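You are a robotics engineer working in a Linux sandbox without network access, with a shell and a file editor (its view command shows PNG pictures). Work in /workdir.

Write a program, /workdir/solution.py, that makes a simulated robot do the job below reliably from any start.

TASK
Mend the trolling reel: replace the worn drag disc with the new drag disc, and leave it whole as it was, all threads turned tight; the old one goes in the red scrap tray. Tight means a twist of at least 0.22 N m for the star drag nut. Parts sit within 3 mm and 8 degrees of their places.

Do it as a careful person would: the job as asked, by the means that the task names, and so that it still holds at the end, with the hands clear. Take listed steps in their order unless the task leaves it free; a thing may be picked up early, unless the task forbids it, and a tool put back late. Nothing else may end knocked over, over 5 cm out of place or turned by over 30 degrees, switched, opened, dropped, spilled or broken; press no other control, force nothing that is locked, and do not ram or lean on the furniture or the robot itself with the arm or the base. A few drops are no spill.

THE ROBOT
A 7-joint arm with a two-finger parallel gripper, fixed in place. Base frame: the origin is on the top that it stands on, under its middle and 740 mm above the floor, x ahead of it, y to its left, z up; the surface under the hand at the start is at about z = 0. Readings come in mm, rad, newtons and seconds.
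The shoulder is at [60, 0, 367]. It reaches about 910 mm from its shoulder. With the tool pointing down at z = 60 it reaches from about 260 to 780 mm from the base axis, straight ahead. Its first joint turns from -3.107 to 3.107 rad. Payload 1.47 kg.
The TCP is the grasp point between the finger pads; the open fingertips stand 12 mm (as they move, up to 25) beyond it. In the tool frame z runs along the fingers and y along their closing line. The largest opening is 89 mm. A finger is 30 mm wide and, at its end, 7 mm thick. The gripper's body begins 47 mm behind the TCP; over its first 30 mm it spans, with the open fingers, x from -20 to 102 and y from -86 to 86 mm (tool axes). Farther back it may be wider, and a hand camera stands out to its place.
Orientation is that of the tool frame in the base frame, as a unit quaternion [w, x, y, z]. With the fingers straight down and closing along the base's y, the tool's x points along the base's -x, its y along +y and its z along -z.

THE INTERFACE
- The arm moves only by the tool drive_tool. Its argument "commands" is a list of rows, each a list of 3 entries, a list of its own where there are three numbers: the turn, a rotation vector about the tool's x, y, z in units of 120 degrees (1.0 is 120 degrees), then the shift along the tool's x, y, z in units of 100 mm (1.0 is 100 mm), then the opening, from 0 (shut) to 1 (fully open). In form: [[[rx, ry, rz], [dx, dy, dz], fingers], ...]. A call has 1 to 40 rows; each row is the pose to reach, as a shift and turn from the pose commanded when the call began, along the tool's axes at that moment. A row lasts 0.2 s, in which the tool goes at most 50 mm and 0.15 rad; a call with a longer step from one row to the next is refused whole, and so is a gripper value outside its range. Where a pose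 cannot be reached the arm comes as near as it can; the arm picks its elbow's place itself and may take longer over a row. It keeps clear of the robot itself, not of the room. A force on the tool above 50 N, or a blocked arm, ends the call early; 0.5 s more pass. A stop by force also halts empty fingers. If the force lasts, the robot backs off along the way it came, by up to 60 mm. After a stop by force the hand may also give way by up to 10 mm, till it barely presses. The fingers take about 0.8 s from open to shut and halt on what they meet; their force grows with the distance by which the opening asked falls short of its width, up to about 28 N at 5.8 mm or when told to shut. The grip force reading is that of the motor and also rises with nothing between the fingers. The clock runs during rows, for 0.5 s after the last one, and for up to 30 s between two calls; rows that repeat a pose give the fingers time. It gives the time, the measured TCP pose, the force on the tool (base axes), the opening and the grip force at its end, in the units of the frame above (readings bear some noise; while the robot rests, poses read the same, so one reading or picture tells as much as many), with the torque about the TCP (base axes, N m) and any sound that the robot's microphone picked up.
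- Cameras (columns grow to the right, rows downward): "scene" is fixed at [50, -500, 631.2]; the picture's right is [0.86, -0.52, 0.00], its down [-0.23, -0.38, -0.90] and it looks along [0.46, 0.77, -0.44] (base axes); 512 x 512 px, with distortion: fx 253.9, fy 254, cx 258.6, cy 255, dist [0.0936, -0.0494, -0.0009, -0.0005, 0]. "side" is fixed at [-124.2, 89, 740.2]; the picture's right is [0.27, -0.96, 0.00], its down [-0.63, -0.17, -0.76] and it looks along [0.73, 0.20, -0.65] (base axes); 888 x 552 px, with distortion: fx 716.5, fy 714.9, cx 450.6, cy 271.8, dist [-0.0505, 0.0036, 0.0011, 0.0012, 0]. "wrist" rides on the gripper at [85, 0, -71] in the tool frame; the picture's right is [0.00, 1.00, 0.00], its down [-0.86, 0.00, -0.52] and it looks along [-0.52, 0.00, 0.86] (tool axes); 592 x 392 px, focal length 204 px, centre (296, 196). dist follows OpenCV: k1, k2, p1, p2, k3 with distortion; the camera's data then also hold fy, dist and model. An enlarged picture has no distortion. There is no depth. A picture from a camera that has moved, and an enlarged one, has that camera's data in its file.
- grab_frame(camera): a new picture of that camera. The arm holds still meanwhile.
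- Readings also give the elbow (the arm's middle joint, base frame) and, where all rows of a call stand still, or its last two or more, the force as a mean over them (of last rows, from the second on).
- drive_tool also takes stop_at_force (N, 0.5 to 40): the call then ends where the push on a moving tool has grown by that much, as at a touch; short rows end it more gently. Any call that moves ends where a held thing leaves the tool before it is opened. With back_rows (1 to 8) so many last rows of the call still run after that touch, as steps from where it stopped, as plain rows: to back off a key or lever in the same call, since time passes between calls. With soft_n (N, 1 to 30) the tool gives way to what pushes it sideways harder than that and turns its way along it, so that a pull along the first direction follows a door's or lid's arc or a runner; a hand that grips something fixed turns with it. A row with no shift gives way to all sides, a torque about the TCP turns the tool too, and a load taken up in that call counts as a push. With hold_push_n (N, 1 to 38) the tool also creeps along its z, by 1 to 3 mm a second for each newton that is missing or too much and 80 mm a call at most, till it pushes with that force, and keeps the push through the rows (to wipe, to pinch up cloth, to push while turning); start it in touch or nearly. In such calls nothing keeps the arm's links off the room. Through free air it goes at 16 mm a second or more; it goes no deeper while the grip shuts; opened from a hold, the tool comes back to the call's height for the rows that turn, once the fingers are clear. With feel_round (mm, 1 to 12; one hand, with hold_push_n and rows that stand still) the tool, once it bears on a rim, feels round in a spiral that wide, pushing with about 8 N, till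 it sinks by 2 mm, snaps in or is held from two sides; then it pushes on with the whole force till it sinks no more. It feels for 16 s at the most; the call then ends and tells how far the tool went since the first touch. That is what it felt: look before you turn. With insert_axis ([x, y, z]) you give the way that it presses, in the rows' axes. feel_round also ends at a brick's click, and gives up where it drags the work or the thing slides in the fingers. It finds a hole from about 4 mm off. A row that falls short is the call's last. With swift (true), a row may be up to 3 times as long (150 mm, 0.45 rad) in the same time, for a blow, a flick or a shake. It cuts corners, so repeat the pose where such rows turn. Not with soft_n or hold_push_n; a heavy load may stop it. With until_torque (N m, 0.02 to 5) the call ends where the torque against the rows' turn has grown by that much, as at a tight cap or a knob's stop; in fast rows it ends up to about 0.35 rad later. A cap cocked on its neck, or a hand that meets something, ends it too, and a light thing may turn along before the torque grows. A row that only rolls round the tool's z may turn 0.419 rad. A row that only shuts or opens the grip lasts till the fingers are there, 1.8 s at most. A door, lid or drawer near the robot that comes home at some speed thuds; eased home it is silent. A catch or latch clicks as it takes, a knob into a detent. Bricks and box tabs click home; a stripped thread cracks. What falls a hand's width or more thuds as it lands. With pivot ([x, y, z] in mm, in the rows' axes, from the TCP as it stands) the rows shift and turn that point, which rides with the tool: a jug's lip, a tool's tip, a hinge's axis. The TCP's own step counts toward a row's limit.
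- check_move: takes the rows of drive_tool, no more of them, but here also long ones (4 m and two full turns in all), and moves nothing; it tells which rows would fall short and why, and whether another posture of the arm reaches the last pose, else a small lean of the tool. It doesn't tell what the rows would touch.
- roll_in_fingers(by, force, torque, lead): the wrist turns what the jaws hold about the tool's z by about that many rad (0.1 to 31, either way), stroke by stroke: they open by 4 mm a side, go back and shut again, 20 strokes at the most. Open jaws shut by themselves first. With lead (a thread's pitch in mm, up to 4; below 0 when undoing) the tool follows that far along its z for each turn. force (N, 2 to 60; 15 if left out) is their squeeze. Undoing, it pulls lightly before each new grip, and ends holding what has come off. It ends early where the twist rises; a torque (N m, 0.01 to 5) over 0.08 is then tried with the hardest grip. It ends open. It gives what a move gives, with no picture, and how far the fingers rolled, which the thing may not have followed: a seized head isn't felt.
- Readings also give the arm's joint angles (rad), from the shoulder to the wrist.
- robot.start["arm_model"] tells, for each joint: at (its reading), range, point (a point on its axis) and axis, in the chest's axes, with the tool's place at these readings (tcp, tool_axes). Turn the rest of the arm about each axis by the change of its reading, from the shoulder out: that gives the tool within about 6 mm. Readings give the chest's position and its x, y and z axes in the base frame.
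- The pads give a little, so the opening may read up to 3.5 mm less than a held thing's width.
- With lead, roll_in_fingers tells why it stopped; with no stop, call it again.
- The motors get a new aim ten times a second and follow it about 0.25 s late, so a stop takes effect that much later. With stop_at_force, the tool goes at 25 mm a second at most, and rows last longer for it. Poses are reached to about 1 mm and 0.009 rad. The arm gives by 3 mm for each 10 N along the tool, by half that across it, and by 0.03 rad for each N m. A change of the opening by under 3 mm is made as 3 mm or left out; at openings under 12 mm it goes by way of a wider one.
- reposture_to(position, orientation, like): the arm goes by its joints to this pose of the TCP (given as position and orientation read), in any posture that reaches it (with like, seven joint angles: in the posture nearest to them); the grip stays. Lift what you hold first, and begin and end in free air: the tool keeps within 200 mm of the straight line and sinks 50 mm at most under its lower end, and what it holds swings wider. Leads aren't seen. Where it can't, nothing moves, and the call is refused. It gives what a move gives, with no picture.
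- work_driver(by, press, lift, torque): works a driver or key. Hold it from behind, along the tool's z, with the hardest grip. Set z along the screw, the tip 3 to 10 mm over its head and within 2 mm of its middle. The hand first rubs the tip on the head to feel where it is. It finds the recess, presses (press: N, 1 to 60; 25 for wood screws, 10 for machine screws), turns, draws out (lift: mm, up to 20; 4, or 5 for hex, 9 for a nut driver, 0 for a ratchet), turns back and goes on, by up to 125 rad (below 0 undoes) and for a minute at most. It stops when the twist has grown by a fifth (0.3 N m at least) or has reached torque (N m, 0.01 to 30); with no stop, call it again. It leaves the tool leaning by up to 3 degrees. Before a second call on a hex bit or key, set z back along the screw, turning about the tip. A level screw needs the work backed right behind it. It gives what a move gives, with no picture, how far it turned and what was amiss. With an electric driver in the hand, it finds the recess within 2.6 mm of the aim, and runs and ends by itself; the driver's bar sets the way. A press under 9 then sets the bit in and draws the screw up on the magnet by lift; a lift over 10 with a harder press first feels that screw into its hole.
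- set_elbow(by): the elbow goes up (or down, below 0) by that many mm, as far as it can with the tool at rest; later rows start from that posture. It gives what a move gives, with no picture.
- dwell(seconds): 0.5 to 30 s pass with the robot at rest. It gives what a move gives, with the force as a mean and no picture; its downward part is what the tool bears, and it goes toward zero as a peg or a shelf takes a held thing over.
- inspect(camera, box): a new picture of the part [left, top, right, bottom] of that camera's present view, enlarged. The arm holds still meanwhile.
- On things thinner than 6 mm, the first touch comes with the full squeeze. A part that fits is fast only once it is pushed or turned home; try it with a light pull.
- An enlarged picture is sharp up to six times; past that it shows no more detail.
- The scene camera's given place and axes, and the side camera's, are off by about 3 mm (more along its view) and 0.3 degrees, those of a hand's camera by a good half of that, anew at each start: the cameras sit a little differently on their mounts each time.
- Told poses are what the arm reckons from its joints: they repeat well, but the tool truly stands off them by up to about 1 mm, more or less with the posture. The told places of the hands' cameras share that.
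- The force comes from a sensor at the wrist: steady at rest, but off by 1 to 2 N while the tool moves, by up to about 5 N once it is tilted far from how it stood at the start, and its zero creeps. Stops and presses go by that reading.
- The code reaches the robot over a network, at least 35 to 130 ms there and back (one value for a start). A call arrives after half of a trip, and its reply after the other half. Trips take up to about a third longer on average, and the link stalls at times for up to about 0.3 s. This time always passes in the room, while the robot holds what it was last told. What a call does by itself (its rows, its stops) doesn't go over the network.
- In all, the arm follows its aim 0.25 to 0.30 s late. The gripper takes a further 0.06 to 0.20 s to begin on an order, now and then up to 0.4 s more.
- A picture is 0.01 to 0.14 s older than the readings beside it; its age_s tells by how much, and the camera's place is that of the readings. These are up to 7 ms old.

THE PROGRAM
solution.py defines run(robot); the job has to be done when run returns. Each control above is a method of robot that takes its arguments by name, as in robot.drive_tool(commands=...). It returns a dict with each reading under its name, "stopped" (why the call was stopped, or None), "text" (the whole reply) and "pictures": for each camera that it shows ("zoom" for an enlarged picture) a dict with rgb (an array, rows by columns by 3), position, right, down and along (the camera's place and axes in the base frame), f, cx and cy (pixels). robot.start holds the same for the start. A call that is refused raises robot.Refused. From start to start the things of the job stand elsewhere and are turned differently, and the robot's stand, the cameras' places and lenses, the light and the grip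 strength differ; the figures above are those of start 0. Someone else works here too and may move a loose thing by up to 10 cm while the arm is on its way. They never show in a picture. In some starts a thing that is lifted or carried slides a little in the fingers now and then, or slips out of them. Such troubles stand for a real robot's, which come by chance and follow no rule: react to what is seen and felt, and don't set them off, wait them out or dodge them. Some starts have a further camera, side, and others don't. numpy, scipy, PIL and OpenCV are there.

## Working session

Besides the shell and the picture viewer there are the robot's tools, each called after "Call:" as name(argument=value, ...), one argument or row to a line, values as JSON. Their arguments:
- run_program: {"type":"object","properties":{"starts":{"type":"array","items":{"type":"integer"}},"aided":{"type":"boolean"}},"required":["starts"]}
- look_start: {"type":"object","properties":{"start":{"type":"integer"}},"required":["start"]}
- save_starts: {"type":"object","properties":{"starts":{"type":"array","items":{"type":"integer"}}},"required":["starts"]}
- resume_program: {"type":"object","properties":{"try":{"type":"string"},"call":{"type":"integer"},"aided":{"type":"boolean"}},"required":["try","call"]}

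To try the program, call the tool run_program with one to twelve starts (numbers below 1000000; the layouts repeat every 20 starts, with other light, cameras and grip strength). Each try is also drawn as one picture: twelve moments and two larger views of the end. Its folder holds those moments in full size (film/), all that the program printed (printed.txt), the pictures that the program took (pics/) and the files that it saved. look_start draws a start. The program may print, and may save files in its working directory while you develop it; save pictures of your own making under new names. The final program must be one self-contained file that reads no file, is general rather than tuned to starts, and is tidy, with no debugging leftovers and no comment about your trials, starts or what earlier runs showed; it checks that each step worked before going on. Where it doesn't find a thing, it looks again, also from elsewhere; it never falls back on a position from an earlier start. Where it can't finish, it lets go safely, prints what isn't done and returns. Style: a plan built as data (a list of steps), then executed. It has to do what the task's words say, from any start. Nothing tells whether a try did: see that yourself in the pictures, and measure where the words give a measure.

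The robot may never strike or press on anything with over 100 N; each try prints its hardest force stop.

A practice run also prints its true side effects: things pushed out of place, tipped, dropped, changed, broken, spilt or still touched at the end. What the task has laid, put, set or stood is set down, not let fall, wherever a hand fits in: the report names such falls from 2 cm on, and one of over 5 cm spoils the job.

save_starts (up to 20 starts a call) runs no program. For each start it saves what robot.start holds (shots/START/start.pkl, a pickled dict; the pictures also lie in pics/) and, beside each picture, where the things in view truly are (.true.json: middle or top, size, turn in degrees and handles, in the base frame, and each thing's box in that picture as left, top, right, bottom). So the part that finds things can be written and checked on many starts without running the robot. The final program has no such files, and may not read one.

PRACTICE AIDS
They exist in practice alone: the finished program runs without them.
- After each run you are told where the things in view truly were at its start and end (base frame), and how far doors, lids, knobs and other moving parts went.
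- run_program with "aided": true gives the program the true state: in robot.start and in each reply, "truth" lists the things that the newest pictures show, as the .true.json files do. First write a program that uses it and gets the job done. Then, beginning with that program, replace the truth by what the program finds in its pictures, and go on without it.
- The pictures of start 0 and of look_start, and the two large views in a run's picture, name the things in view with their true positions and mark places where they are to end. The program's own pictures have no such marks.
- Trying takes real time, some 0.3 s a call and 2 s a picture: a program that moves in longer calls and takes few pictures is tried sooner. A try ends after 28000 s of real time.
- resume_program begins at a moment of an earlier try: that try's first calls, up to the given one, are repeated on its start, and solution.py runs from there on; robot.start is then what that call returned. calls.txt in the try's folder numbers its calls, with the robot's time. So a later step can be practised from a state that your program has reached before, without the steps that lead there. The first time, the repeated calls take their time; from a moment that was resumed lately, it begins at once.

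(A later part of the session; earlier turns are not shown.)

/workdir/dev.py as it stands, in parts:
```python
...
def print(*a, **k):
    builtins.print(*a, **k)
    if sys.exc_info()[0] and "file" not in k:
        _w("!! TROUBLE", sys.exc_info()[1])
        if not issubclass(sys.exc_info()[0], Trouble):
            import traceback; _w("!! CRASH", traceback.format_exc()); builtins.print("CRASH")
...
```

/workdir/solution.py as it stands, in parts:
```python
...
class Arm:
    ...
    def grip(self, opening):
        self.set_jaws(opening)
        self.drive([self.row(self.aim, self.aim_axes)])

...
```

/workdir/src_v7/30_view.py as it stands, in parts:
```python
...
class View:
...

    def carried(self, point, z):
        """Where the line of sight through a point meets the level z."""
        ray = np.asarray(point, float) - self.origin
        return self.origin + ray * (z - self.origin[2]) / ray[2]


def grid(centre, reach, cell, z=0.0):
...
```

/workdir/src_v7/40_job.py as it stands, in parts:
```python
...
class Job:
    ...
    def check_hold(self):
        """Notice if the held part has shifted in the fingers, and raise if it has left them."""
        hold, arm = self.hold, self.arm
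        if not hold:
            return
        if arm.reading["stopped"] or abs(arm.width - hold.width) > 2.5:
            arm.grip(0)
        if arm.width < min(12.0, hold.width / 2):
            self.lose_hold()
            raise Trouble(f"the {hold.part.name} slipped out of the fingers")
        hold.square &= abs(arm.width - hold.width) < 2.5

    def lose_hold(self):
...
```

View /workdir/runs/052_start208/film.png

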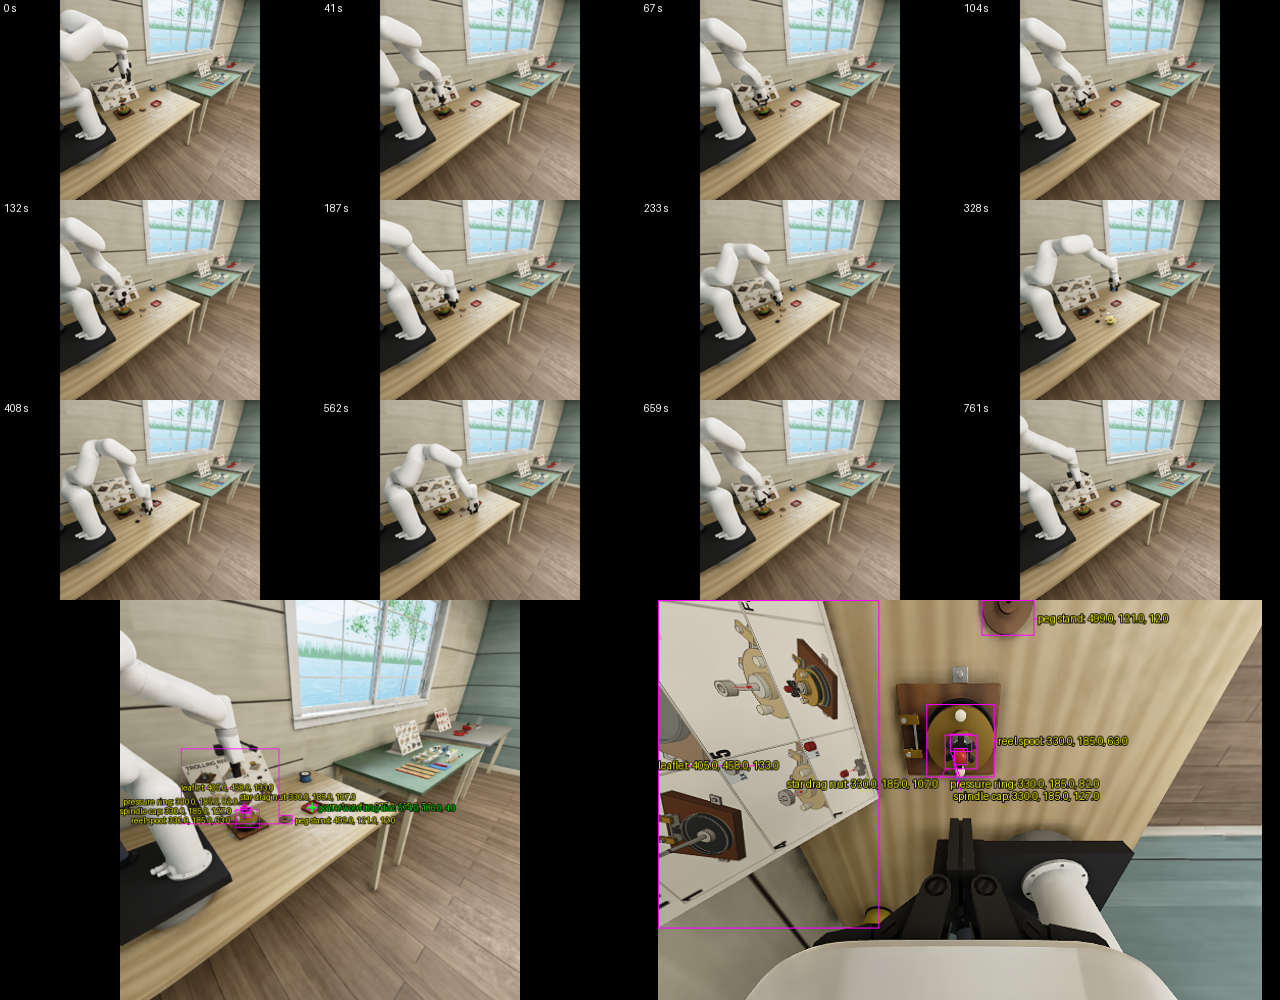

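```bash
cd /workdir && ls runs/052_start208 runs/052_start208/film; grep -n -i "left the tool" -B3 -A10 runs/052_start208/calls.txt | cut -c1-220 | head -50; sed -n 1,3p runs/052_start208/calls.txt | cut -c1-200
```

```text
runs/052_start208:
calls.txt
film
film.png
pics
printed.txt
solution.py

runs/052_start208/film:
00_0s.png
01_41s.png
02_67s.png
03_104s.png
04_132s.png
05_187s.png
06_233s.png
07_328s.png
08_408s.png
09_562s.png
10_659s.png
11_761s.png
1 6.1 s drive_tool
2 10.4 s drive_tool
3 11.4 s drive_tool
```

```bash
cd /workdir && python3 - <<'EOF'
def sub(path, old, new, n=1):
    s = open(path).read()
    assert s.count(old) == n, (path, old, s.count(old))
    open(path, "w").write(s.replace(old, new))
J = "src/40_job.py"; V="src/30_view.py"
sub(V, '''
    def carried(self, point, z):
        """Where the line of sight through a point meets the level z."""
        ray = np.asarray(point, float) - self.origin
        return self.origin + ray * (z - self.origin[2]) / ray[2]
''', '')
sub(J, '''        if arm.reading["stopped"] or abs(arm.width - hold.width) > 2.5:
            arm.grip(0)
''', '''        stopped = arm.reading["stopped"] or ""
        if stopped or abs(arm.width - hold.width) > 2.5:
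            arm.grip(0)
''')
sub(J, '''        hold.square &= abs(arm.width - hold.width) < 2.5
''', '''        hold.square &= abs(arm.width - hold.width) < 2.5 and "left the tool" not in stopped
''')
EOF
./build.sh && python3 -c "import solution" && awk 'length>120' solution.py; rm -rf src_v7; cp -r src src_v7; grep -n "#" solution.py | grep -v "^[0-9]*:# ---\|    # ----" | sed 's/  */ /g' | cut -c1-170
```

```text
17:MAX_REACH = 760.0 # from the shoulder
18:MIN_REACH = 240.0 # from the base's axis
19:MAX_ROLL = 2.2 # of the heading, to either side of the bearing
20:FULL_ROLL = 2.7 # the same, close to the wrist's limit
23:CAMERA_OUT = 85.0 # the hand camera's place along the tool's x
24:FINGERS_BELOW = 0.06 # the fingers show below this slope in the hand camera
26:SURVEY_HEIGHT = 380.0 # of the TCP; above everything on the table
27:CLEAR_HEIGHT = 145.0 # what is above this passes over the spindle
28:JAW_PLAY = 14.0 # the jaws open this much wider than a part
33:NUT_HUB = 13.5 # its radius between the spokes
34:TIGHT = 0.38 # N m, with a margin over the 0.22 asked for
35:DISC_LEAN = np.radians(30) # upright, the palm would meet the spindle before a disc is home
36:LEANING_HOLD = (5.6, 0.0, 18.2) # a part's middle in the leaning hand's frame
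37:BASE_RADIUS, BASE_TOP = 110.0, 18.0 # the reel's base with its brackets
42:PAD_CORNER = -10.0 # a part that is to be tipped is held here along the tool's x
43:TIP_LEAN = np.radians(-65) # a part that is set down tipped so far settles on its next side
44:TIP_TURNS = (-1.9, -1.5, 1.5, 1.9) # at these headings off the bearing, the wrist can lean so far
45:TIP_REACH = (450.0, 590.0) # and at these distances from the shoulder
51: seat: float # height of its underside in the whole reel
54: width: float # between the jaws
55: depth: float # of its middle beyond the TCP in the upright hand
56: rim: tuple # (radius, foot, top) of its clearest round outline, above its underside
57: face: float # height of its largest upper face above its underside
58: tint: tuple # that face's log brightness, red over green and green over blue, less the table's
59: likeness: float # of outline and tint, from which on a thing is taken for this part
60: sides: int = 0 # ways in which the jaws can take it; 0 for any
61: loose: float = 0.0 # how far above its seat it rests till it is pushed or screwed on
74:# stacks of cylinders (radius, foot, top, colour), from the bottom up
130: self.snaps = 0 # how many have been heard
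588: self.things = {} # name: (place, radius, top)
622: foot: float # height of the part's underside
623: turn: float = 0.0 # direction of its spokes or knobs, or of its top if it lies on its side
625: fast: bool = False # screwed or pushed on
626: fallen: bool = False # it may have rolled, and need not lie level
633: middle: np.ndarray # of the part, in the tool frame
634: lean: float = 0.0 # of the hand when the part stands upright
635: turn: float = 0.0 # the part's, less the hand's heading
637: square: bool = True # known well enough to be put on a peg
638: to_tip: bool = False # taken so that it can be tipped onto its next side
655: self.camera_shift = np.zeros(3) # the hand camera's true place less its told one, in the tool frame
659: self.misses = [] # headings at which the fingers missed the part that is wanted
660: self.decoys = [] # places where something else was taken for it
661: self.searches = 0 # how often it has been sought in vain
662: self.nut_turns = 0.0 # how far the nut is undone
663: self.fell_short = False # of the last pose that the arm was sent to
904: if on_side: # the straight edges of other things look like parts on their sides
906: if part is CAP: # and the tray's corners like the cap
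919: levels = [(0.0, np.inf)] # (height, how far from the spindle it reaches)
948: aside = 60.0 * (count % 3 == 2) # out of a glare
968: place.posture = INVERTED if left.posture == INVERTED else UPRIGHT # both faces look alike
971: if part is SPOOL or part is NUT and place.posture == LYING: # and so do both ends of these lines
1016: sides = 12 if part is NUT and place.fallen and self.misses else part.sides # at need, between the spokes
1030: ends = 1 if part in (CAP, NUT) else 2 # the other parts may stand either way up
1368:# (what is to be done, the part that it concerns, the actions that do it)
```

Call:
run_program(
  starts=[212,213,214,215,216,217,218,219,220,221,222,223],
)

```text
start 212: the program ran to its end; ended at 628 s after 319 calls; force stops 0; side effects: none; picture: runs/053_start212/film.png
truly, at the start (base frame, mm): new drag disc middle [512.0, 275.0, 17.0], turned -29.0 degrees; reel spool middle [330.0, 285.0, 63.0], turned 0.0 degrees; pressure ring middle [330.0, 285.0, 82.0], turned 0.0 degrees; spacer sleeve middle [330.0, 285.0, 93.0], turned 0.0 degrees; star drag nut middle [330.0, 285.0, 107.0], turned 0.0 degrees; spindle cap middle [330.0, 285.0, 127.0], turned 0.0 degrees; red scrap tray inside top [635.0, 281.0, 4.0], turned -8.0 degrees; peg stand middle [512.0, 275.0, 12.0], turned -29.0 degrees
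truly, at the end (base frame, mm): new drag disc middle [330.0, 285.0, 37.0], turned -43.0 degrees; reel spool middle [330.0, 285.0, 63.0], turned 0.0 degrees; pressure ring middle [330.0, 285.0, 82.0], turned 0.0 degrees; spacer sleeve middle [330.0, 285.0, 93.0], turned -1.0 degrees; star drag nut middle [330.0, 285.0, 107.0], turned 53.0 degrees; spindle cap middle [330.0, 285.0, 127.0], turned 18.0 degrees; worn drag disc middle [636.0, 283.0, 7.0], turned 123.0 degrees; red scrap tray inside top [635.0, 281.0, 4.0], turned -8.0 degrees; leaflet middle [263.0, 494.0, 133.0], turned 3.0 degrees; peg stand middle [512.0, 275.0, 12.0], turned -29.0 degrees; red scrap tray middle [635.0, 281.0, 11.0], turned -8.0 degrees
push on the cap: the fingers shut on 0 mm, not on the spindle cap
The reel is mended.

start 213: the program ran to its end; ended at 571 s after 298 calls; force stops 0; side effects: none; picture: runs/053_start213/film.png
truly, at the start (base frame, mm): new drag disc middle [487.0, 164.0, 17.0], turned 36.0 degrees; reel spool middle [330.0, 235.0, 63.0], turned 0.0 degrees; pressure ring middle [330.0, 235.0, 82.0], turned 0.0 degrees; spacer sleeve middle [330.0, 235.0, 93.0], turned 0.0 degrees; star drag nut middle [330.0, 235.0, 107.0], turned 0.0 degrees; spindle cap middle [330.0, 235.0, 127.0], turned 0.0 degrees; red scrap tray inside top [709.0, 217.0, 4.0], turned 31.0 degrees; peg stand middle [487.0, 164.0, 12.0], turned 36.0 degrees; leaflet middle [419.0, 447.0, 133.0], turned -8.0 degrees; red scrap tray middle [709.0, 217.0, 11.0], turned 31.0 degrees
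truly, at the end (base frame, mm): new drag disc middle [330.0, 235.0, 37.0], turned -49.0 degrees; reel spool middle [330.0, 235.0, 63.0], turned 0.0 degrees; pressure ring middle [330.0, 235.0, 82.0], turned 37.0 degrees; spacer sleeve middle [330.0, 235.0, 93.0], turned 21.0 degrees; star drag nut middle [330.0, 235.0, 107.0], turned 51.0 degrees; spindle cap middle [330.0, 235.0, 127.0], turned -5.0 degrees; worn drag disc middle [709.0, 217.0, 7.0], turned -11.0 degrees; red scrap tray inside top [709.0, 217.0, 4.0], turned 31.0 degrees; leaflet middle [419.0, 447.0, 133.0], turned -8.0 degrees; peg stand middle [487.0, 164.0, 12.0], turned 36.0 degrees
fit the pressure ring: the fingers shut on 0 mm, not on the pressure ring
The reel is mended.

start 214: the program ran to its end; ended at 593 s after 306 calls; force stops 0; side effects: none; picture: runs/053_start214/film.png
truly, at the start (base frame, mm): new drag disc middle [551.0, -446.0, 17.0], turned -33.0 degrees; reel spool middle [435.0, -315.0, 63.0], turned -45.0 degrees; pressure ring middle [435.0, -315.0, 82.0], turned -45.0 degrees; spacer sleeve middle [435.0, -315.0, 93.0], turned -45.0 degrees; star drag nut middle [435.0, -315.0, 107.0], turned -45.0 degrees; spindle cap middle [435.0, -315.0, 127.0], turned -45.0 degrees; red scrap tray inside top [435.0, -517.0, 4.0], turned -78.0 degrees; red scrap tray middle [435.0, -517.0, 11.0], turned -78.0 degrees
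truly, at the end (base frame, mm): new drag disc middle [435.0, -315.0, 37.0], turned -180.0 degrees; reel spool middle [435.0, -315.0, 63.0], turned -45.0 degrees; pressure ring middle [435.0, -315.0, 82.0], turned -45.0 degrees; spacer sleeve middle [435.0, -315.0, 93.0], turned -23.0 degrees; star drag nut middle [435.0, -315.0, 107.0], turned -9.0 degrees; spindle cap middle [435.0, -315.0, 127.0], turned -45.0 degrees; worn drag disc middle [437.0, -517.0, 7.0], turned 40.0 degrees; red scrap tray inside top [435.0, -517.0, 4.0], turned -78.0 degrees; leaflet middle [517.0, -77.0, 133.0], turned -39.0 degrees; peg stand middle [551.0, -446.0, 12.0], turned -33.0 degrees; red scrap tray middle [435.0, -517.0, 11.0], turned -78.0 degrees
screw the nut tight: the nut slid past its thread, so it is upside down
screw the nut tight: the star drag nut sticks
The reel is mended.

start 215: the program ran to its end; ended at 601 s after 311 calls; force stops 0; side effects: none; picture: runs/053_start215/film.png
truly, at the start (base frame, mm): new drag disc middle [455.0, 239.0, 17.0], turned -21.0 degrees; reel spool middle [280.0, 285.0, 63.0], turned 0.0 degrees; pressure ring middle [280.0, 285.0, 82.0], turned 0.0 degrees; spacer sleeve middle [280.0, 285.0, 93.0], turned 0.0 degrees; star drag nut middle [280.0, 285.0, 107.0], turned 0.0 degrees; spindle cap middle [280.0, 285.0, 127.0], turned 0.0 degrees; red scrap tray inside top [623.0, 312.0, 4.0], turned -33.0 degrees; peg stand middle [455.0, 239.0, 12.0], turned -21.0 degrees; red scrap tray middle [623.0, 312.0, 11.0], turned -33.0 degrees
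truly, at the end (base frame, mm): new drag disc middle [280.0, 285.0, 37.0], turned -136.0 degrees; reel spool middle [281.0, 285.0, 63.0], turned 0.0 degrees; pressure ring middle [280.0, 285.0, 82.0], turned 0.0 degrees; spacer sleeve middle [280.0, 285.0, 93.0], turned 19.0 degrees; star drag nut middle [280.0, 285.0, 107.0], turned 116.0 degrees; spindle cap middle [280.0, 285.0, 127.0], turned 0.0 degrees; worn drag disc middle [625.0, 317.0, 7.0], turned 93.0 degrees; red scrap tray inside top [623.0, 312.0, 4.0], turned -33.0 degrees; leaflet middle [180.0, 497.0, 133.0], turned 2.0 degrees; peg stand middle [455.0, 239.0, 12.0], turned -21.0 degrees
screw the nut tight: the fingers shut on 0 mm, not on the star drag nut
The reel is mended.

start 216: the program ran to its end; ended at 569 s after 300 calls; force stops 0; side effects: none; picture: runs/053_start216/film.png
truly, at the start (base frame, mm): new drag disc middle [493.0, 345.0, 17.0], turned 28.0 degrees; reel spool middle [330.0, 285.0, 63.0], turned 0.0 degrees; pressure ring middle [330.0, 285.0, 82.0], turned 0.0 degrees; spacer sleeve middle [330.0, 285.0, 93.0], turned 0.0 degrees; star drag nut middle [330.0, 285.0, 107.0], turned 0.0 degrees; spindle cap middle [330.0, 285.0, 127.0], turned 0.0 degrees; red scrap tray inside top [685.0, 317.0, 4.0], turned -22.0 degrees; leaflet middle [282.0, 555.0, 133.0], turned -2.0 degrees
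truly, at the end (base frame, mm): new drag disc middle [330.0, 285.0, 37.0], turned 112.0 degrees; reel spool middle [330.0, 285.0, 63.0], turned 0.0 degrees; pressure ring middle [330.0, 285.0, 82.0], turned 0.0 degrees; spacer sleeve middle [330.0, 285.0, 93.0], turned -1.0 degrees; star drag nut middle [330.0, 285.0, 107.0], turned 41.0 degrees; spindle cap middle [330.0, 285.0, 127.0], turned 0.0 degrees; worn drag disc middle [685.0, 320.0, 7.0], turned 52.0 degrees; red scrap tray inside top [685.0, 317.0, 4.0], turned -22.0 degrees; peg stand middle [493.0, 345.0, 12.0], turned 28.0 degrees; leaflet middle [282.0, 555.0, 133.0], turned -2.0 degrees
The reel is mended.

start 217: the program ran to its end; ended at 564 s after 293 calls; force stops 0; side effects: none; picture: runs/053_start217/film.png
truly, at the start (base frame, mm): new drag disc middle [518.0, 211.0, 17.0], turned 4.0 degrees; reel spool middle [330.0, 285.0, 63.0], turned 0.0 degrees; pressure ring middle [330.0, 285.0, 82.0], turned 0.0 degrees; spacer sleeve middle [330.0, 285.0, 93.0], turned 0.0 degrees; star drag nut middle [330.0, 285.0, 107.0], turned 0.0 degrees; spindle cap middle [330.0, 285.0, 127.0], turned 0.0 degrees; red scrap tray inside top [639.0, 233.0, 4.0], turned -8.0 degrees
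truly, at the end (base frame, mm): new drag disc middle [330.0, 285.0, 37.0], turned -64.0 degrees; reel spool middle [331.0, 285.0, 63.0], turned 0.0 degrees; pressure ring middle [331.0, 285.0, 82.0], turned 0.0 degrees; spacer sleeve middle [330.0, 285.0, 93.0], turned 0.0 degrees; star drag nut middle [330.0, 285.0, 107.0], turned 53.0 degrees; spindle cap middle [330.0, 285.0, 127.0], turned 0.0 degrees; worn drag disc middle [640.0, 236.0, 7.0], turned 111.0 degrees; red scrap tray inside top [639.0, 233.0, 4.0], turned -8.0 degrees; leaflet middle [423.0, 511.0, 133.0], turned -13.0 degrees; peg stand middle [518.0, 211.0, 12.0], turned 4.0 degrees; red scrap tray middle [639.0, 233.0, 11.0], turned -8.0 degrees
The reel is mended.

start 218: the program ran to its end; ended at 1418 s after 713 calls; force stops 0; side effects: none; picture: runs/053_start218/film.png
truly, at the start (base frame, mm): new drag disc middle [567.0, 274.0, 17.0], turned 8.0 degrees; reel spool middle [380.0, 285.0, 63.0], turned 0.0 degrees; pressure ring middle [380.0, 285.0, 82.0], turned 0.0 degrees; spacer sleeve middle [380.0, 285.0, 93.0], turned 0.0 degrees; star drag nut middle [380.0, 285.0, 107.0], turned 0.0 degrees; spindle cap middle [380.0, 285.0, 127.0], turned 0.0 degrees; red scrap tray inside top [702.0, 189.0, 4.0], turned 29.0 degrees; leaflet middle [354.0, 538.0, 133.0], turned 4.0 degrees
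truly, at the end (base frame, mm): new drag disc middle [380.0, 285.0, 37.0], turned 51.0 degrees; reel spool middle [380.0, 285.0, 63.0], turned 0.0 degrees; pressure ring middle [380.0, 285.0, 82.0], turned 0.0 degrees; spacer sleeve middle [380.0, 285.0, 93.0], turned 0.0 degrees; star drag nut middle [380.0, 285.0, 107.0], turned 49.0 degrees; spindle cap middle [380.0, 285.0, 127.0], turned 110.0 degrees; worn drag disc middle [704.0, 189.0, 7.0], turned -58.0 degrees; red scrap tray inside top [703.0, 189.0, 4.0], turned 29.0 degrees; leaflet middle [354.0, 538.0, 133.0], turned 4.0 degrees; peg stand middle [567.0, 274.0, 12.0], turned 8.0 degrees; red scrap tray middle [703.0, 189.0, 11.0], turned 29.0 degrees
push on the cap: the spindle cap slipped out of the fingers
push on the cap: the fingers shut on 8 mm, not on the spindle cap
push on the cap: the spindle cap does not sit squarely in the fingers
push on the cap: the spindle cap does not sit squarely in the fingers
push on the cap: the spindle cap does not sit squarely in the fingers
push on the cap: the spindle cap does not sit squarely in the fingers
The reel is mended.

start 219: the program ran to its end; ended at 628 s after 322 calls; force stops 0; side effects: none; picture: runs/053_start219/film.png
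truly, at the start (base frame, mm): new drag disc middle [424.0, 168.0, 17.0], turned 36.0 degrees; reel spool middle [280.0, 235.0, 63.0], turned 0.0 degrees; pressure ring middle [280.0, 235.0, 82.0], turned 0.0 degrees; spacer sleeve middle [280.0, 235.0, 93.0], turned 0.0 degrees; star drag nut middle [280.0, 235.0, 107.0], turned 0.0 degrees; spindle cap middle [280.0, 235.0, 127.0], turned 0.0 degrees; red scrap tray inside top [644.0, 207.0, 4.0], turned -3.0 degrees; leaflet middle [341.0, 455.0, 133.0], turned -1.0 degrees
truly, at the end (base frame, mm): new drag disc middle [280.0, 235.0, 37.0], turned -47.0 degrees; reel spool middle [280.0, 235.0, 63.0], turned 0.0 degrees; pressure ring middle [280.0, 235.0, 82.0], turned 0.0 degrees; spacer sleeve middle [280.0, 235.0, 93.0], turned -157.0 degrees; star drag nut middle [280.0, 235.0, 107.0], turned 53.0 degrees; spindle cap middle [280.0, 235.0, 127.0], turned 1.0 degrees; worn drag disc middle [646.0, 210.0, 7.0], turned 127.0 degrees; red scrap tray inside top [644.0, 207.0, 4.0], turned -3.0 degrees; leaflet middle [341.0, 455.0, 133.0], turned -1.0 degrees; peg stand middle [424.0, 168.0, 12.0], turned 36.0 degrees
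fit the sleeve: the spacer sleeve slipped out of the fingers
fit the sleeve: the fingers shut on 10 mm, not on the spacer sleeve
The reel is mended.

start 220: the program ran to its end; ended at 609 s after 300 calls; force stops 0; side effects: none; picture: runs/053_start220/film.png
truly, at the start (base frame, mm): new drag disc middle [502.0, 216.0, 17.0], turned -30.0 degrees; reel spool middle [380.0, 285.0, 63.0], turned 0.0 degrees; pressure ring middle [380.0, 285.0, 82.0], turned 0.0 degrees; spacer sleeve middle [380.0, 285.0, 93.0], turned 0.0 degrees; star drag nut middle [380.0, 285.0, 107.0], turned 0.0 degrees; spindle cap middle [380.0, 285.0, 127.0], turned 0.0 degrees; red scrap tray inside top [692.0, 269.0, 4.0], turned -23.0 degrees
truly, at the end (base frame, mm): new drag disc middle [380.0, 285.0, 37.0], turned -30.0 degrees; reel spool middle [380.0, 285.0, 63.0], turned 0.0 degrees; pressure ring middle [381.0, 285.0, 82.0], turned 0.0 degrees; spacer sleeve middle [380.0, 285.0, 93.0], turned 0.0 degrees; star drag nut middle [380.0, 285.0, 107.0], turned 51.0 degrees; spindle cap middle [380.0, 285.0, 127.0], turned 1.0 degrees; worn drag disc middle [692.0, 270.0, 7.0], turned 119.0 degrees; red scrap tray inside top [692.0, 269.0, 4.0], turned -23.0 degrees; leaflet middle [480.0, 503.0, 133.0], turned -16.0 degrees; peg stand middle [502.0, 216.0, 12.0], turned -30.0 degrees; red scrap tray middle [692.0, 269.0, 11.0], turned -23.0 degrees
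fit the spool: the fingers shut on 0 mm, not on the reel spool
The reel is mended.

start 221: the program ran to its end; ended at 600 s after 319 calls; force stops 0; side effects: none; picture: runs/053_start221/film.png
truly, at the start (base frame, mm): new drag disc middle [536.0, 239.0, 17.0], turned 3.0 degrees; reel spool middle [330.0, 285.0, 63.0], turned 0.0 degrees; pressure ring middle [330.0, 285.0, 82.0], turned 0.0 degrees; spacer sleeve middle [330.0, 285.0, 93.0], turned 0.0 degrees; star drag nut middle [330.0, 285.0, 107.0], turned 0.0 degrees; spindle cap middle [330.0, 285.0, 127.0], turned 0.0 degrees; red scrap tray inside top [667.0, 361.0, 4.0], turned -3.0 degrees; leaflet middle [352.0, 506.0, 133.0], turned 1.0 degrees; peg stand middle [536.0, 239.0, 12.0], turned 3.0 degrees
truly, at the end (base frame, mm): new drag disc middle [330.0, 285.0, 37.0], turned 40.0 degrees; reel spool middle [330.0, 285.0, 63.0], turned 0.0 degrees; pressure ring middle [330.0, 285.0, 82.0], turned 61.0 degrees; spacer sleeve middle [330.0, 285.0, 93.0], turned 19.0 degrees; star drag nut middle [330.0, 285.0, 107.0], turned 36.0 degrees; spindle cap middle [330.0, 285.0, 127.0], turned 1.0 degrees; worn drag disc middle [667.0, 364.0, 7.0], turned 131.0 degrees; red scrap tray inside top [667.0, 361.0, 4.0], turned -3.0 degrees; leaflet middle [352.0, 506.0, 133.0], turned 1.0 degrees; peg stand middle [536.0, 239.0, 12.0], turned 3.0 degrees
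take off the pressure ring: the pressure ring slipped out of the fingers
The reel is mended.

start 222: the program ran to its end; ended at 586 s after 303 calls; force stops 0; side effects: none; picture: runs/053_start222/film.png
truly, at the start (base frame, mm): new drag disc middle [274.0, -542.0, 17.0], turned -85.0 degrees; reel spool middle [285.0, -330.0, 63.0], turned -90.0 degrees; pressure ring middle [285.0, -330.0, 82.0], turned -90.0 degrees; spacer sleeve middle [285.0, -330.0, 93.0], turned -90.0 degrees; star drag nut middle [285.0, -330.0, 107.0], turned -90.0 degrees; spindle cap middle [285.0, -330.0, 127.0], turned -90.0 degrees; red scrap tray inside top [214.0, -694.0, 4.0], turned -76.0 degrees; leaflet middle [507.0, -312.0, 133.0], turned -79.0 degrees; peg stand middle [274.0, -542.0, 12.0], turned -85.0 degrees
truly, at the end (base frame, mm): new drag disc middle [285.0, -330.0, 37.0], turned -58.0 degrees; reel spool middle [285.0, -330.0, 63.0], turned -90.0 degrees; pressure ring middle [285.0, -330.0, 82.0], turned -90.0 degrees; spacer sleeve middle [285.0, -330.0, 93.0], turned -90.0 degrees; star drag nut middle [285.0, -330.0, 107.0], turned -57.0 degrees; spindle cap middle [285.0, -330.0, 127.0], turned -90.0 degrees; worn drag disc middle [212.0, -695.0, 7.0], turned -129.0 degrees; red scrap tray inside top [214.0, -695.0, 4.0], turned -76.0 degrees; leaflet middle [507.0, -312.0, 133.0], turned -79.0 degrees; peg stand middle [274.0, -542.0, 12.0], turned -85.0 degrees
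The reel is mended.

start 223: the program ran to its end; ended at 582 s after 318 calls; force stops 0; side effects: none; picture: runs/053_start223/film.png
truly, at the start (base frame, mm): new drag disc middle [230.0, -495.0, 17.0], turned -106.0 degrees; reel spool middle [285.0, -330.0, 63.0], turned -90.0 degrees; pressure ring middle [285.0, -330.0, 82.0], turned -90.0 degrees; spacer sleeve middle [285.0, -330.0, 93.0], turned -90.0 degrees; star drag nut middle [285.0, -330.0, 107.0], turned -90.0 degrees; spindle cap middle [285.0, -330.0, 127.0], turned -90.0 degrees; red scrap tray inside top [267.0, -670.0, 4.0], turned -69.0 degrees; leaflet middle [543.0, -305.0, 133.0], turned -93.0 degrees
truly, at the end (base frame, mm): new drag disc middle [285.0, -330.0, 37.0], turned 179.0 degrees; reel spool middle [285.0, -330.0, 63.0], turned -90.0 degrees; pressure ring middle [285.0, -331.0, 82.0], turned -90.0 degrees; spacer sleeve middle [285.0, -331.0, 93.0], turned -92.0 degrees; star drag nut middle [285.0, -330.0, 107.0], turned -31.0 degrees; spindle cap middle [285.0, -330.0, 127.0], turned -91.0 degrees; worn drag disc middle [266.0, -671.0, 7.0], turned -150.0 degrees; red scrap tray inside top [267.0, -670.0, 4.0], turned -69.0 degrees; leaflet middle [543.0, -305.0, 133.0], turned -93.0 degrees; peg stand middle [230.0, -495.0, 12.0], turned -106.0 degrees; red scrap tray middle [267.0, -670.0, 11.0], turned -69.0 degrees
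The reel is mended.
```

```bash
cd /workdir && wc -l solution.py && python3 -c "import solution; print('ok')" && ls runs | tail -14 && cat runs/053_start214/printed.txt && echo ------- && cat runs/053_start218/printed.txt
```

```text
1413 solution.py
ok
052_start210
052_start211
053_start212
053_start213
053_start214
053_start215
053_start216
053_start217
053_start218
053_start219
053_start220
053_start221
053_start222
053_start223
screw the nut tight: the nut slid past its thread, so it is upside down
screw the nut tight: the star drag nut sticks
The reel is mended.
-------
push on the cap: the spindle cap slipped out of the fingers
push on the cap: the fingers shut on 8 mm, not on the spindle cap
push on the cap: the spindle cap does not sit squarely in the fingers
push on the cap: the spindle cap does not sit squarely in the fingers
push on the cap: the spindle cap does not sit squarely in the fingers
push on the cap: the spindle cap does not sit squarely in the fingers
The reel is mended.
```

```bash
cd /workdir && wc -l src/* && cat build.sh && sed -n 1,330p solution.py
```

```text
   15 src/00_head.py
   68 src/10_const.py
  222 src/20_arm.py
  300 src/30_view.py
  754 src/40_job.py
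   54 src/50_plan.py
 1413 total
#!/bin/bash
cd /workdir; cat src/[0-9]*.py "$@" > solution.py
"""Mend the trolling reel: strip its spindle, swap the drag disc, build it up again.

Lengths are in mm and angles in rad, in the base frame unless a name says otherwise.
The hand's *heading* is the direction of the tool's x (the camera's side) seen from
above; its *lean* tips the hand's body towards that side, about the jaws' closing line.
"""
from contextlib import suppress
from dataclasses import dataclass, replace
from itertools import chain, product

import cv2
import numpy as np
from scipy import ndimage
from scipy.spatial.transform import Rotation

SHOULDER = np.array([60.0, 0.0])
MAX_REACH = 760.0        # from the shoulder
MIN_REACH = 240.0        # from the base's axis
MAX_ROLL = 2.2           # of the heading, to either side of the bearing
FULL_ROLL = 2.7          # the same, close to the wrist's limit
MAX_OPENING = 89.0
ROW_TURN, ROW_SHIFT, ROWS_A_CALL = np.radians(120), 100.0, 36
CAMERA_OUT = 85.0        # the hand camera's place along the tool's x
FINGERS_BELOW = 0.06     # the fingers show below this slope in the hand camera

SURVEY_HEIGHT = 380.0    # of the TCP; above everything on the table
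CLEAR_HEIGHT = 145.0     # what is above this passes over the spindle
JAW_PLAY = 14.0          # the jaws open this much wider than a part
THIRD = 2 * np.pi / 3

SPINDLE_TOP = 127.0
PITCH, THREAD_TURNS = 1.25, 6.0
NUT_HUB = 13.5           # its radius between the spokes
TIGHT = 0.38             # N m, with a margin over the 0.22 asked for
DISC_LEAN = np.radians(30)       # upright, the palm would meet the spindle before a disc is home
LEANING_HOLD = (5.6, 0.0, 18.2)  # a part's middle in the leaning hand's frame
BASE_RADIUS, BASE_TOP = 110.0, 18.0  # the reel's base with its brackets
STAND_RADIUS, STAND_SEAT, STAND_TOP = 34.0, 14.0, 24.0
TRAY_SIZE, TRAY_RIM, TRAY_FLOOR = (90.0, 110.0), 22.0, 4.0

UPRIGHT, LYING, INVERTED = range(3)
PAD_CORNER = -10.0                  # a part that is to be tipped is held here along the tool's x
TIP_LEAN = np.radians(-65)          # a part that is set down tipped so far settles on its next side
TIP_TURNS = (-1.9, -1.5, 1.5, 1.9)  # at these headings off the bearing, the wrist can lean so far
TIP_REACH = (450.0, 590.0)          # and at these distances from the shoulder


@dataclass(frozen=True)
class Part:
    name: str
    seat: float      # height of its underside in the whole reel
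    height: float
    radius: float
    width: float     # between the jaws
    depth: float     # of its middle beyond the TCP in the upright hand
    rim: tuple       # (radius, foot, top) of its clearest round outline, above its underside
    face: float      # height of its largest upper face above its underside
    tint: tuple      # that face's log brightness, red over green and green over blue, less the table's
    likeness: float  # of outline and tint, from which on a thing is taken for this part
    sides: int = 0   # ways in which the jaws can take it; 0 for any
    loose: float = 0.0  # how far above its seat it rests till it is pushed or screwed on


CAP = Part("spindle cap", 119, 16, 8, 16, 19.5, (8, 0, 12), 11, (-0.6, 0.85, -0.09), 0.25, loose=1.0)
NUT = Part("star drag nut", 100, 14, 21, 42, 18.5, (4, 14, 14), 14, (-0.95, -0.08, -0.18), 0.17,
           sides=6, loose=PITCH * THREAD_TURNS)
SLEEVE = Part("spacer sleeve", 86, 14, 10, 20, 20.3, (5, 14, 14), 14, (0.35, -0.11, -0.22), 0.4)
RING = Part("pressure ring", 78, 8, 15.6, 31, 22.1, (5, 8, 8), 8, (0.15, -0.11, -0.22), 0.4)
SPOOL = Part("reel spool", 40, 46, 50, 36, 29.5, (5, 38, 38), 26, (-0.2, 0.04, 0.33), 0.13, sides=2)
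WORN_DISC = Part("worn drag disc", 34, 6, 23.4, 46.5, 21.8, (23.4, 0, 6), 6, (-0.7, -0.01, -0.13), 0.22)
NEW_DISC = Part("new drag disc", 34, 6, 23.4, 46.5, 21.8, (23.4, 0, 6), 6, (0.0, 0.07, 0.14), 0.25)
DISCS = (WORN_DISC, NEW_DISC)

# stacks of cylinders (radius, foot, top, colour), from the bottom up
TABLE = (160, 139, 102)
EMPTY_STAND = [(50, 0, 0, TABLE), (STAND_RADIUS, 0, 6, (90, 60, 38))]
FULL_STAND = EMPTY_STAND + [(23.4, 14, 20, (175, 140, 90)), (5, 20, 24, (90, 58, 35))]
WHOLE_REEL = [
    (110, 0, 0, TABLE), (68, 0, 18, (93, 64, 38)), (56, 18, 34, (32, 23, 14)),
    (50, 40, 43, (50, 42, 15)), (44, 43, 62, (64, 78, 30)), (50, 62, 66, (125, 103, 50)),
    (18, 66, 78, (110, 79, 28)), (16, 78, 86, (112, 97, 68)), (10, 86, 100, (132, 124, 112)),
    (17, 100, 114, (68, 58, 47)), (8, 119, 135, (142, 62, 48)),
]
# ---------------------------------------------------------------- geometry


def wrap(angle, period=2 * np.pi):
    return (angle + period / 2) % period - period / 2


def unit(angle):
    return np.array([np.cos(angle), np.sin(angle)])


def at(xy, z):
    return np.array([xy[0], xy[1], z], float)


def distance(a, b):
    """Distance seen from above."""
    return np.linalg.norm(np.asarray(a)[..., :2] - np.asarray(b)[..., :2], axis=-1)


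def bearing(place):
    """Direction from the shoulder: the heading at which the wrist is mid-range."""
    return np.arctan2(place[1] - SHOULDER[1], place[0] - SHOULDER[0])


def attitude(heading, lean=0.0):
    """The tool's axes, as columns."""
    return Rotation.from_euler("ZXY", [heading, np.pi, -lean]).as_matrix()


def fingertip(opening):
    """How far the fingertips stand beyond the TCP; they swing forward as they shut."""
    return np.interp(opening, [20, 32, 42, 48, 56, 70, 89], [25.3, 24.8, 24.1, 23.2, 22.0, 18.7, 12.2])


# ---------------------------------------------------------------- the arm


class Arm:
    """Absolute moves on top of drive_tool, whose rows count from the commanded pose."""

    def __init__(self, robot):
        self.robot = robot
        self.reading = robot.start
        self.jaws = min(1.0, self.width / MAX_OPENING)
        self.aim, self.aim_axes = self.position, self.axes
        self.snaps = 0  # how many have been heard

    @property
    def position(self):
        return np.array(self.reading["position"], float)

    @property
    def axes(self):
        w, x, y, z = self.reading["orientation"]
        return Rotation.from_quat([x, y, z, w]).as_matrix()

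    @property
    def width(self):
        return self.reading["width"]

    @property
    def force(self):
        return np.array(self.reading["wrist_force"], float)

    @property
    def twist(self):
        return self.reading["ft_torque"][2]

    @property
    def heading(self):
        """The heading, unwound so that it also tells which way the wrist is rolled."""
        rough = bearing(self.position) - self.reading["joint angles"][6]
        return rough + wrap(np.arctan2(self.aim_axes[0, 1], -self.aim_axes[1, 1]) - rough)

    @property
    def lean(self):
        return np.arctan2(-self.aim_axes[2, 0], -self.aim_axes[2, 2])

    def row(self, position, axes):
        turn = Rotation.from_matrix(self.aim_axes.T @ axes).as_rotvec()
        shift = self.aim_axes.T @ (position - self.aim)
        return [(turn / ROW_TURN).tolist(), (shift / ROW_SHIFT).tolist(), self.jaws]

    def drive(self, rows, **options):
        """Run rows; tells whether they ran to their end."""
        self.reading = self.robot.drive_tool(commands=rows, **options)
        self.snaps += "heard: snap" in self.reading["text"]
        return not self.reading["stopped"]

    def trust_reading(self, share=1.0):
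        """Draw the record of the commanded pose towards the measured one."""
        self.aim = self.aim + share * (self.position - self.aim)
        turn = Rotation.from_matrix(self.aim_axes.T @ self.axes).as_rotvec()
        self.aim_axes = self.aim_axes @ Rotation.from_rotvec(share * turn).as_matrix()

    def follow(self, poses, **options):
        """Go through poses, one a row; tells whether the last one was reached."""
        for first in range(0, len(poses), ROWS_A_CALL):
            batch = poses[first:first + ROWS_A_CALL]
            if self.drive([self.row(*pose) for pose in batch], **options):
                self.aim, self.aim_axes = batch[-1]
                continue
            if "row's line" in self.reading["stopped"]:
                line = batch[-1][0] - self.aim
                self.aim = self.aim + line * ((self.position - self.aim) @ line) / max(line @ line, 1e-6)
            else:
                self.trust_reading()
            return False
        return True

    def line(self, start, end, step):
        """Poses from one (position, heading, lean) to another, in rows that the arm accepts."""
        turn = np.hypot(end[1] - start[1], end[2] - start[2])
        count = int(np.ceil(max(np.linalg.norm(end[0] - start[0]) / step, turn / 0.125, 1e-6)))
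        return [(start[0] + (end[0] - start[0]) * k,
                 attitude(start[1] + (end[1] - start[1]) * k, start[2] + (end[2] - start[2]) * k))
                for k in np.arange(1, count + 1) / count]

    def route(self, stops, step=40.0):
        """Poses through stops; the first ones undo any sideways tilt of the hand."""
        here = (self.aim, self.heading, self.lean)
        tilt = Rotation.from_matrix(self.aim_axes.T @ attitude(*here[1:])).as_rotvec()
        count = int(np.ceil((np.linalg.norm(tilt) - 0.02) / 0.1))
        poses = [(self.aim, self.aim_axes @ Rotation.from_rotvec(tilt * (k + 1) / count).as_matrix())
                 for k in range(count)]
        for position, heading, lean in stops:
            if heading is None:
                heading = here[1]
            else:
                heading = bearing(position) + wrap(heading - bearing(position))
            there = (np.asarray(position, float), heading, here[2] if lean is None else lean)
            poses += self.line(here, there, step)
            poses.append(poses[-1])
            here = there
        return poses

    def travel(self, *stops, **options):
        """Go by way of stops (position, heading, lean), where None keeps an angle; tells whether it arrived."""
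        done = self.follow(self.route(stops), **options)
        off = np.linalg.norm(self.position - self.aim)
        self.trust_reading(0.25 if done and off < 2.0 else 1.0)
        return done and off < 8.0

    def grope(self, *stops):
        """Travel by feel: a touch ends it."""
        for stop in stops:
            arrived = self.travel(stop, stop_at_force=8)
            if self.reading["stopped"]:
                break
        return arrived

    def can_reach(self, position, heading, lean):
        poses = self.route([(at(position, self.aim[2]), heading, lean)], 400.0)[::-4][::-1]
        rows = [self.row(*pose) for pose in poses + [(position, poses[-1][1])]]
        return "would fall short" not in self.robot.check_move(commands=rows)

    def slide(self, position, force, gently=0.0):
        """Go straight till the push has grown by force, the last mm gently; tells whether it arrived."""
        way = np.asarray(position, float) - self.aim
        length = max(np.linalg.norm(way), 1e-6)
        brisk = max(length - gently, 0.0)
        marks = np.concatenate([np.linspace(0, brisk, int(np.ceil(brisk / 5)) + 1)[1:],
                                np.linspace(brisk, length, int(np.ceil((length - brisk) / 1.5)) + 1)[1:]])
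        return self.follow([(self.aim + way * mark / length, self.aim_axes) for mark in marks], stop_at_force=force)

    def rise(self, by, force, gently=0.0):
        return self.slide(self.aim + (0, 0, by), force, gently)

    def roll(self, by, rise=0.0, step=0.4, **options):
        """Turn the upright hand, anticlockwise from above; tells whether it went all the way."""
        count = int(np.ceil(abs(by) / step - 1e-6)) or 1
        rows = [[[0, 0, -by * k / count / ROW_TURN], [0, 0, -rise * k / count / ROW_SHIFT], self.jaws]
                for k in range(1, count + 1)]
        if not self.drive(rows + rows[-1:], **options):
            self.trust_reading()
            return False
        self.aim = self.aim + (0, 0, rise)
        self.aim_axes = self.aim_axes @ Rotation.from_rotvec([0, 0, -by]).as_matrix()
        return True

    def feel_for_hole(self):
        """Bear down lightly and feel round till the held thing sinks."""
        self.drive([self.row(self.aim, self.aim_axes)] * 3, hold_push_n=6, feel_round=4,
                   insert_axis=(-self.aim_axes[2]).tolist())
        self.trust_reading()

    def press_till_snap(self, limit, slack):
        """Push down ever harder and ease off again; tells whether something snapped.

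        A loaded arm creeps sideways, so each step also gives way to the sideways force.
        """
        start, snaps, drift = self.aim, self.snaps, np.zeros(2)
        for _ in range(40):
            push = self.force - slack
            if self.snaps > snaps or push[2] > limit:
                break
            drift += 0.07 * push[:2]
            self.follow([(self.aim + at(np.clip(drift + 0.15 * push[:2], -1, 1), -1.3), self.aim_axes)] * 2)
        self.follow(self.route([(start, None, None)], 4.0))
        return self.snaps > snaps

    def set_jaws(self, opening):
        """The opening for the rows to come."""
        self.jaws = float(np.clip(opening / MAX_OPENING, 0.0, 1.0))

    def grip(self, opening):
        self.set_jaws(opening)
        self.drive([self.row(self.aim, self.aim_axes)])

    def tuck_elbow(self):
        """Bring the elbow back over the line from shoulder to hand, with the hand where it is."""
        joints, ahead = self.reading["joint angles"], bearing(self.position)
        swing = (np.array(self.reading["elbow"][:2]) - SHOULDER) @ unit(ahead + np.pi / 2)
        if abs(swing) > 45 or abs(joints[2]) > 0.6:
            with suppress(self.robot.Refused):
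                self.reading = self.robot.reposture_to(
                    position=self.reading["position"], orientation=self.reading["orientation"],
                    like=[ahead, 0, 0, joints[3], 0, joints[5], ahead - self.heading])
                self.trust_reading()


# ---------------------------------------------------------------- pictures


class View:
    """One picture with its camera: relates places in the base frame to pixels."""

    def __init__(self, picture, hand=False, shift=0.0):
        self.rgb = np.asarray(picture["rgb"], np.float32)
        self.origin = np.asarray(picture["position"], float) + shift
        self.axes = np.array([picture["right"], picture["down"], picture["along"]], float)
        self.focal = np.array([picture["f"], picture.get("fy", picture["f"])], float)
        self.centre = np.array([picture["cx"], picture["cy"]], float) - 0.5
        self.dist = list(picture.get("dist", [0.0] * 5))
        self.last_row = self.rgb.shape[0] - 1
        if hand:
            self.last_row = min(self.last_row, self.centre[1] + FINGERS_BELOW * self.focal[1])

    def pixels(self, points):
        local = (np.asarray(points, float) - self.origin) @ self.axes.T
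        depth = np.maximum(local[..., 2], 1e-3)
        x, y = local[..., 0] / depth, local[..., 1] / depth
        k1, k2, p1, p2, k3 = self.dist
        r2 = np.minimum(x * x + y * y, 3.2)
        gain = 1 + r2 * (k1 + r2 * (k2 + r2 * k3))
        bent = np.stack([x * gain + 2 * p1 * x * y + p2 * (r2 + 2 * x * x),
```

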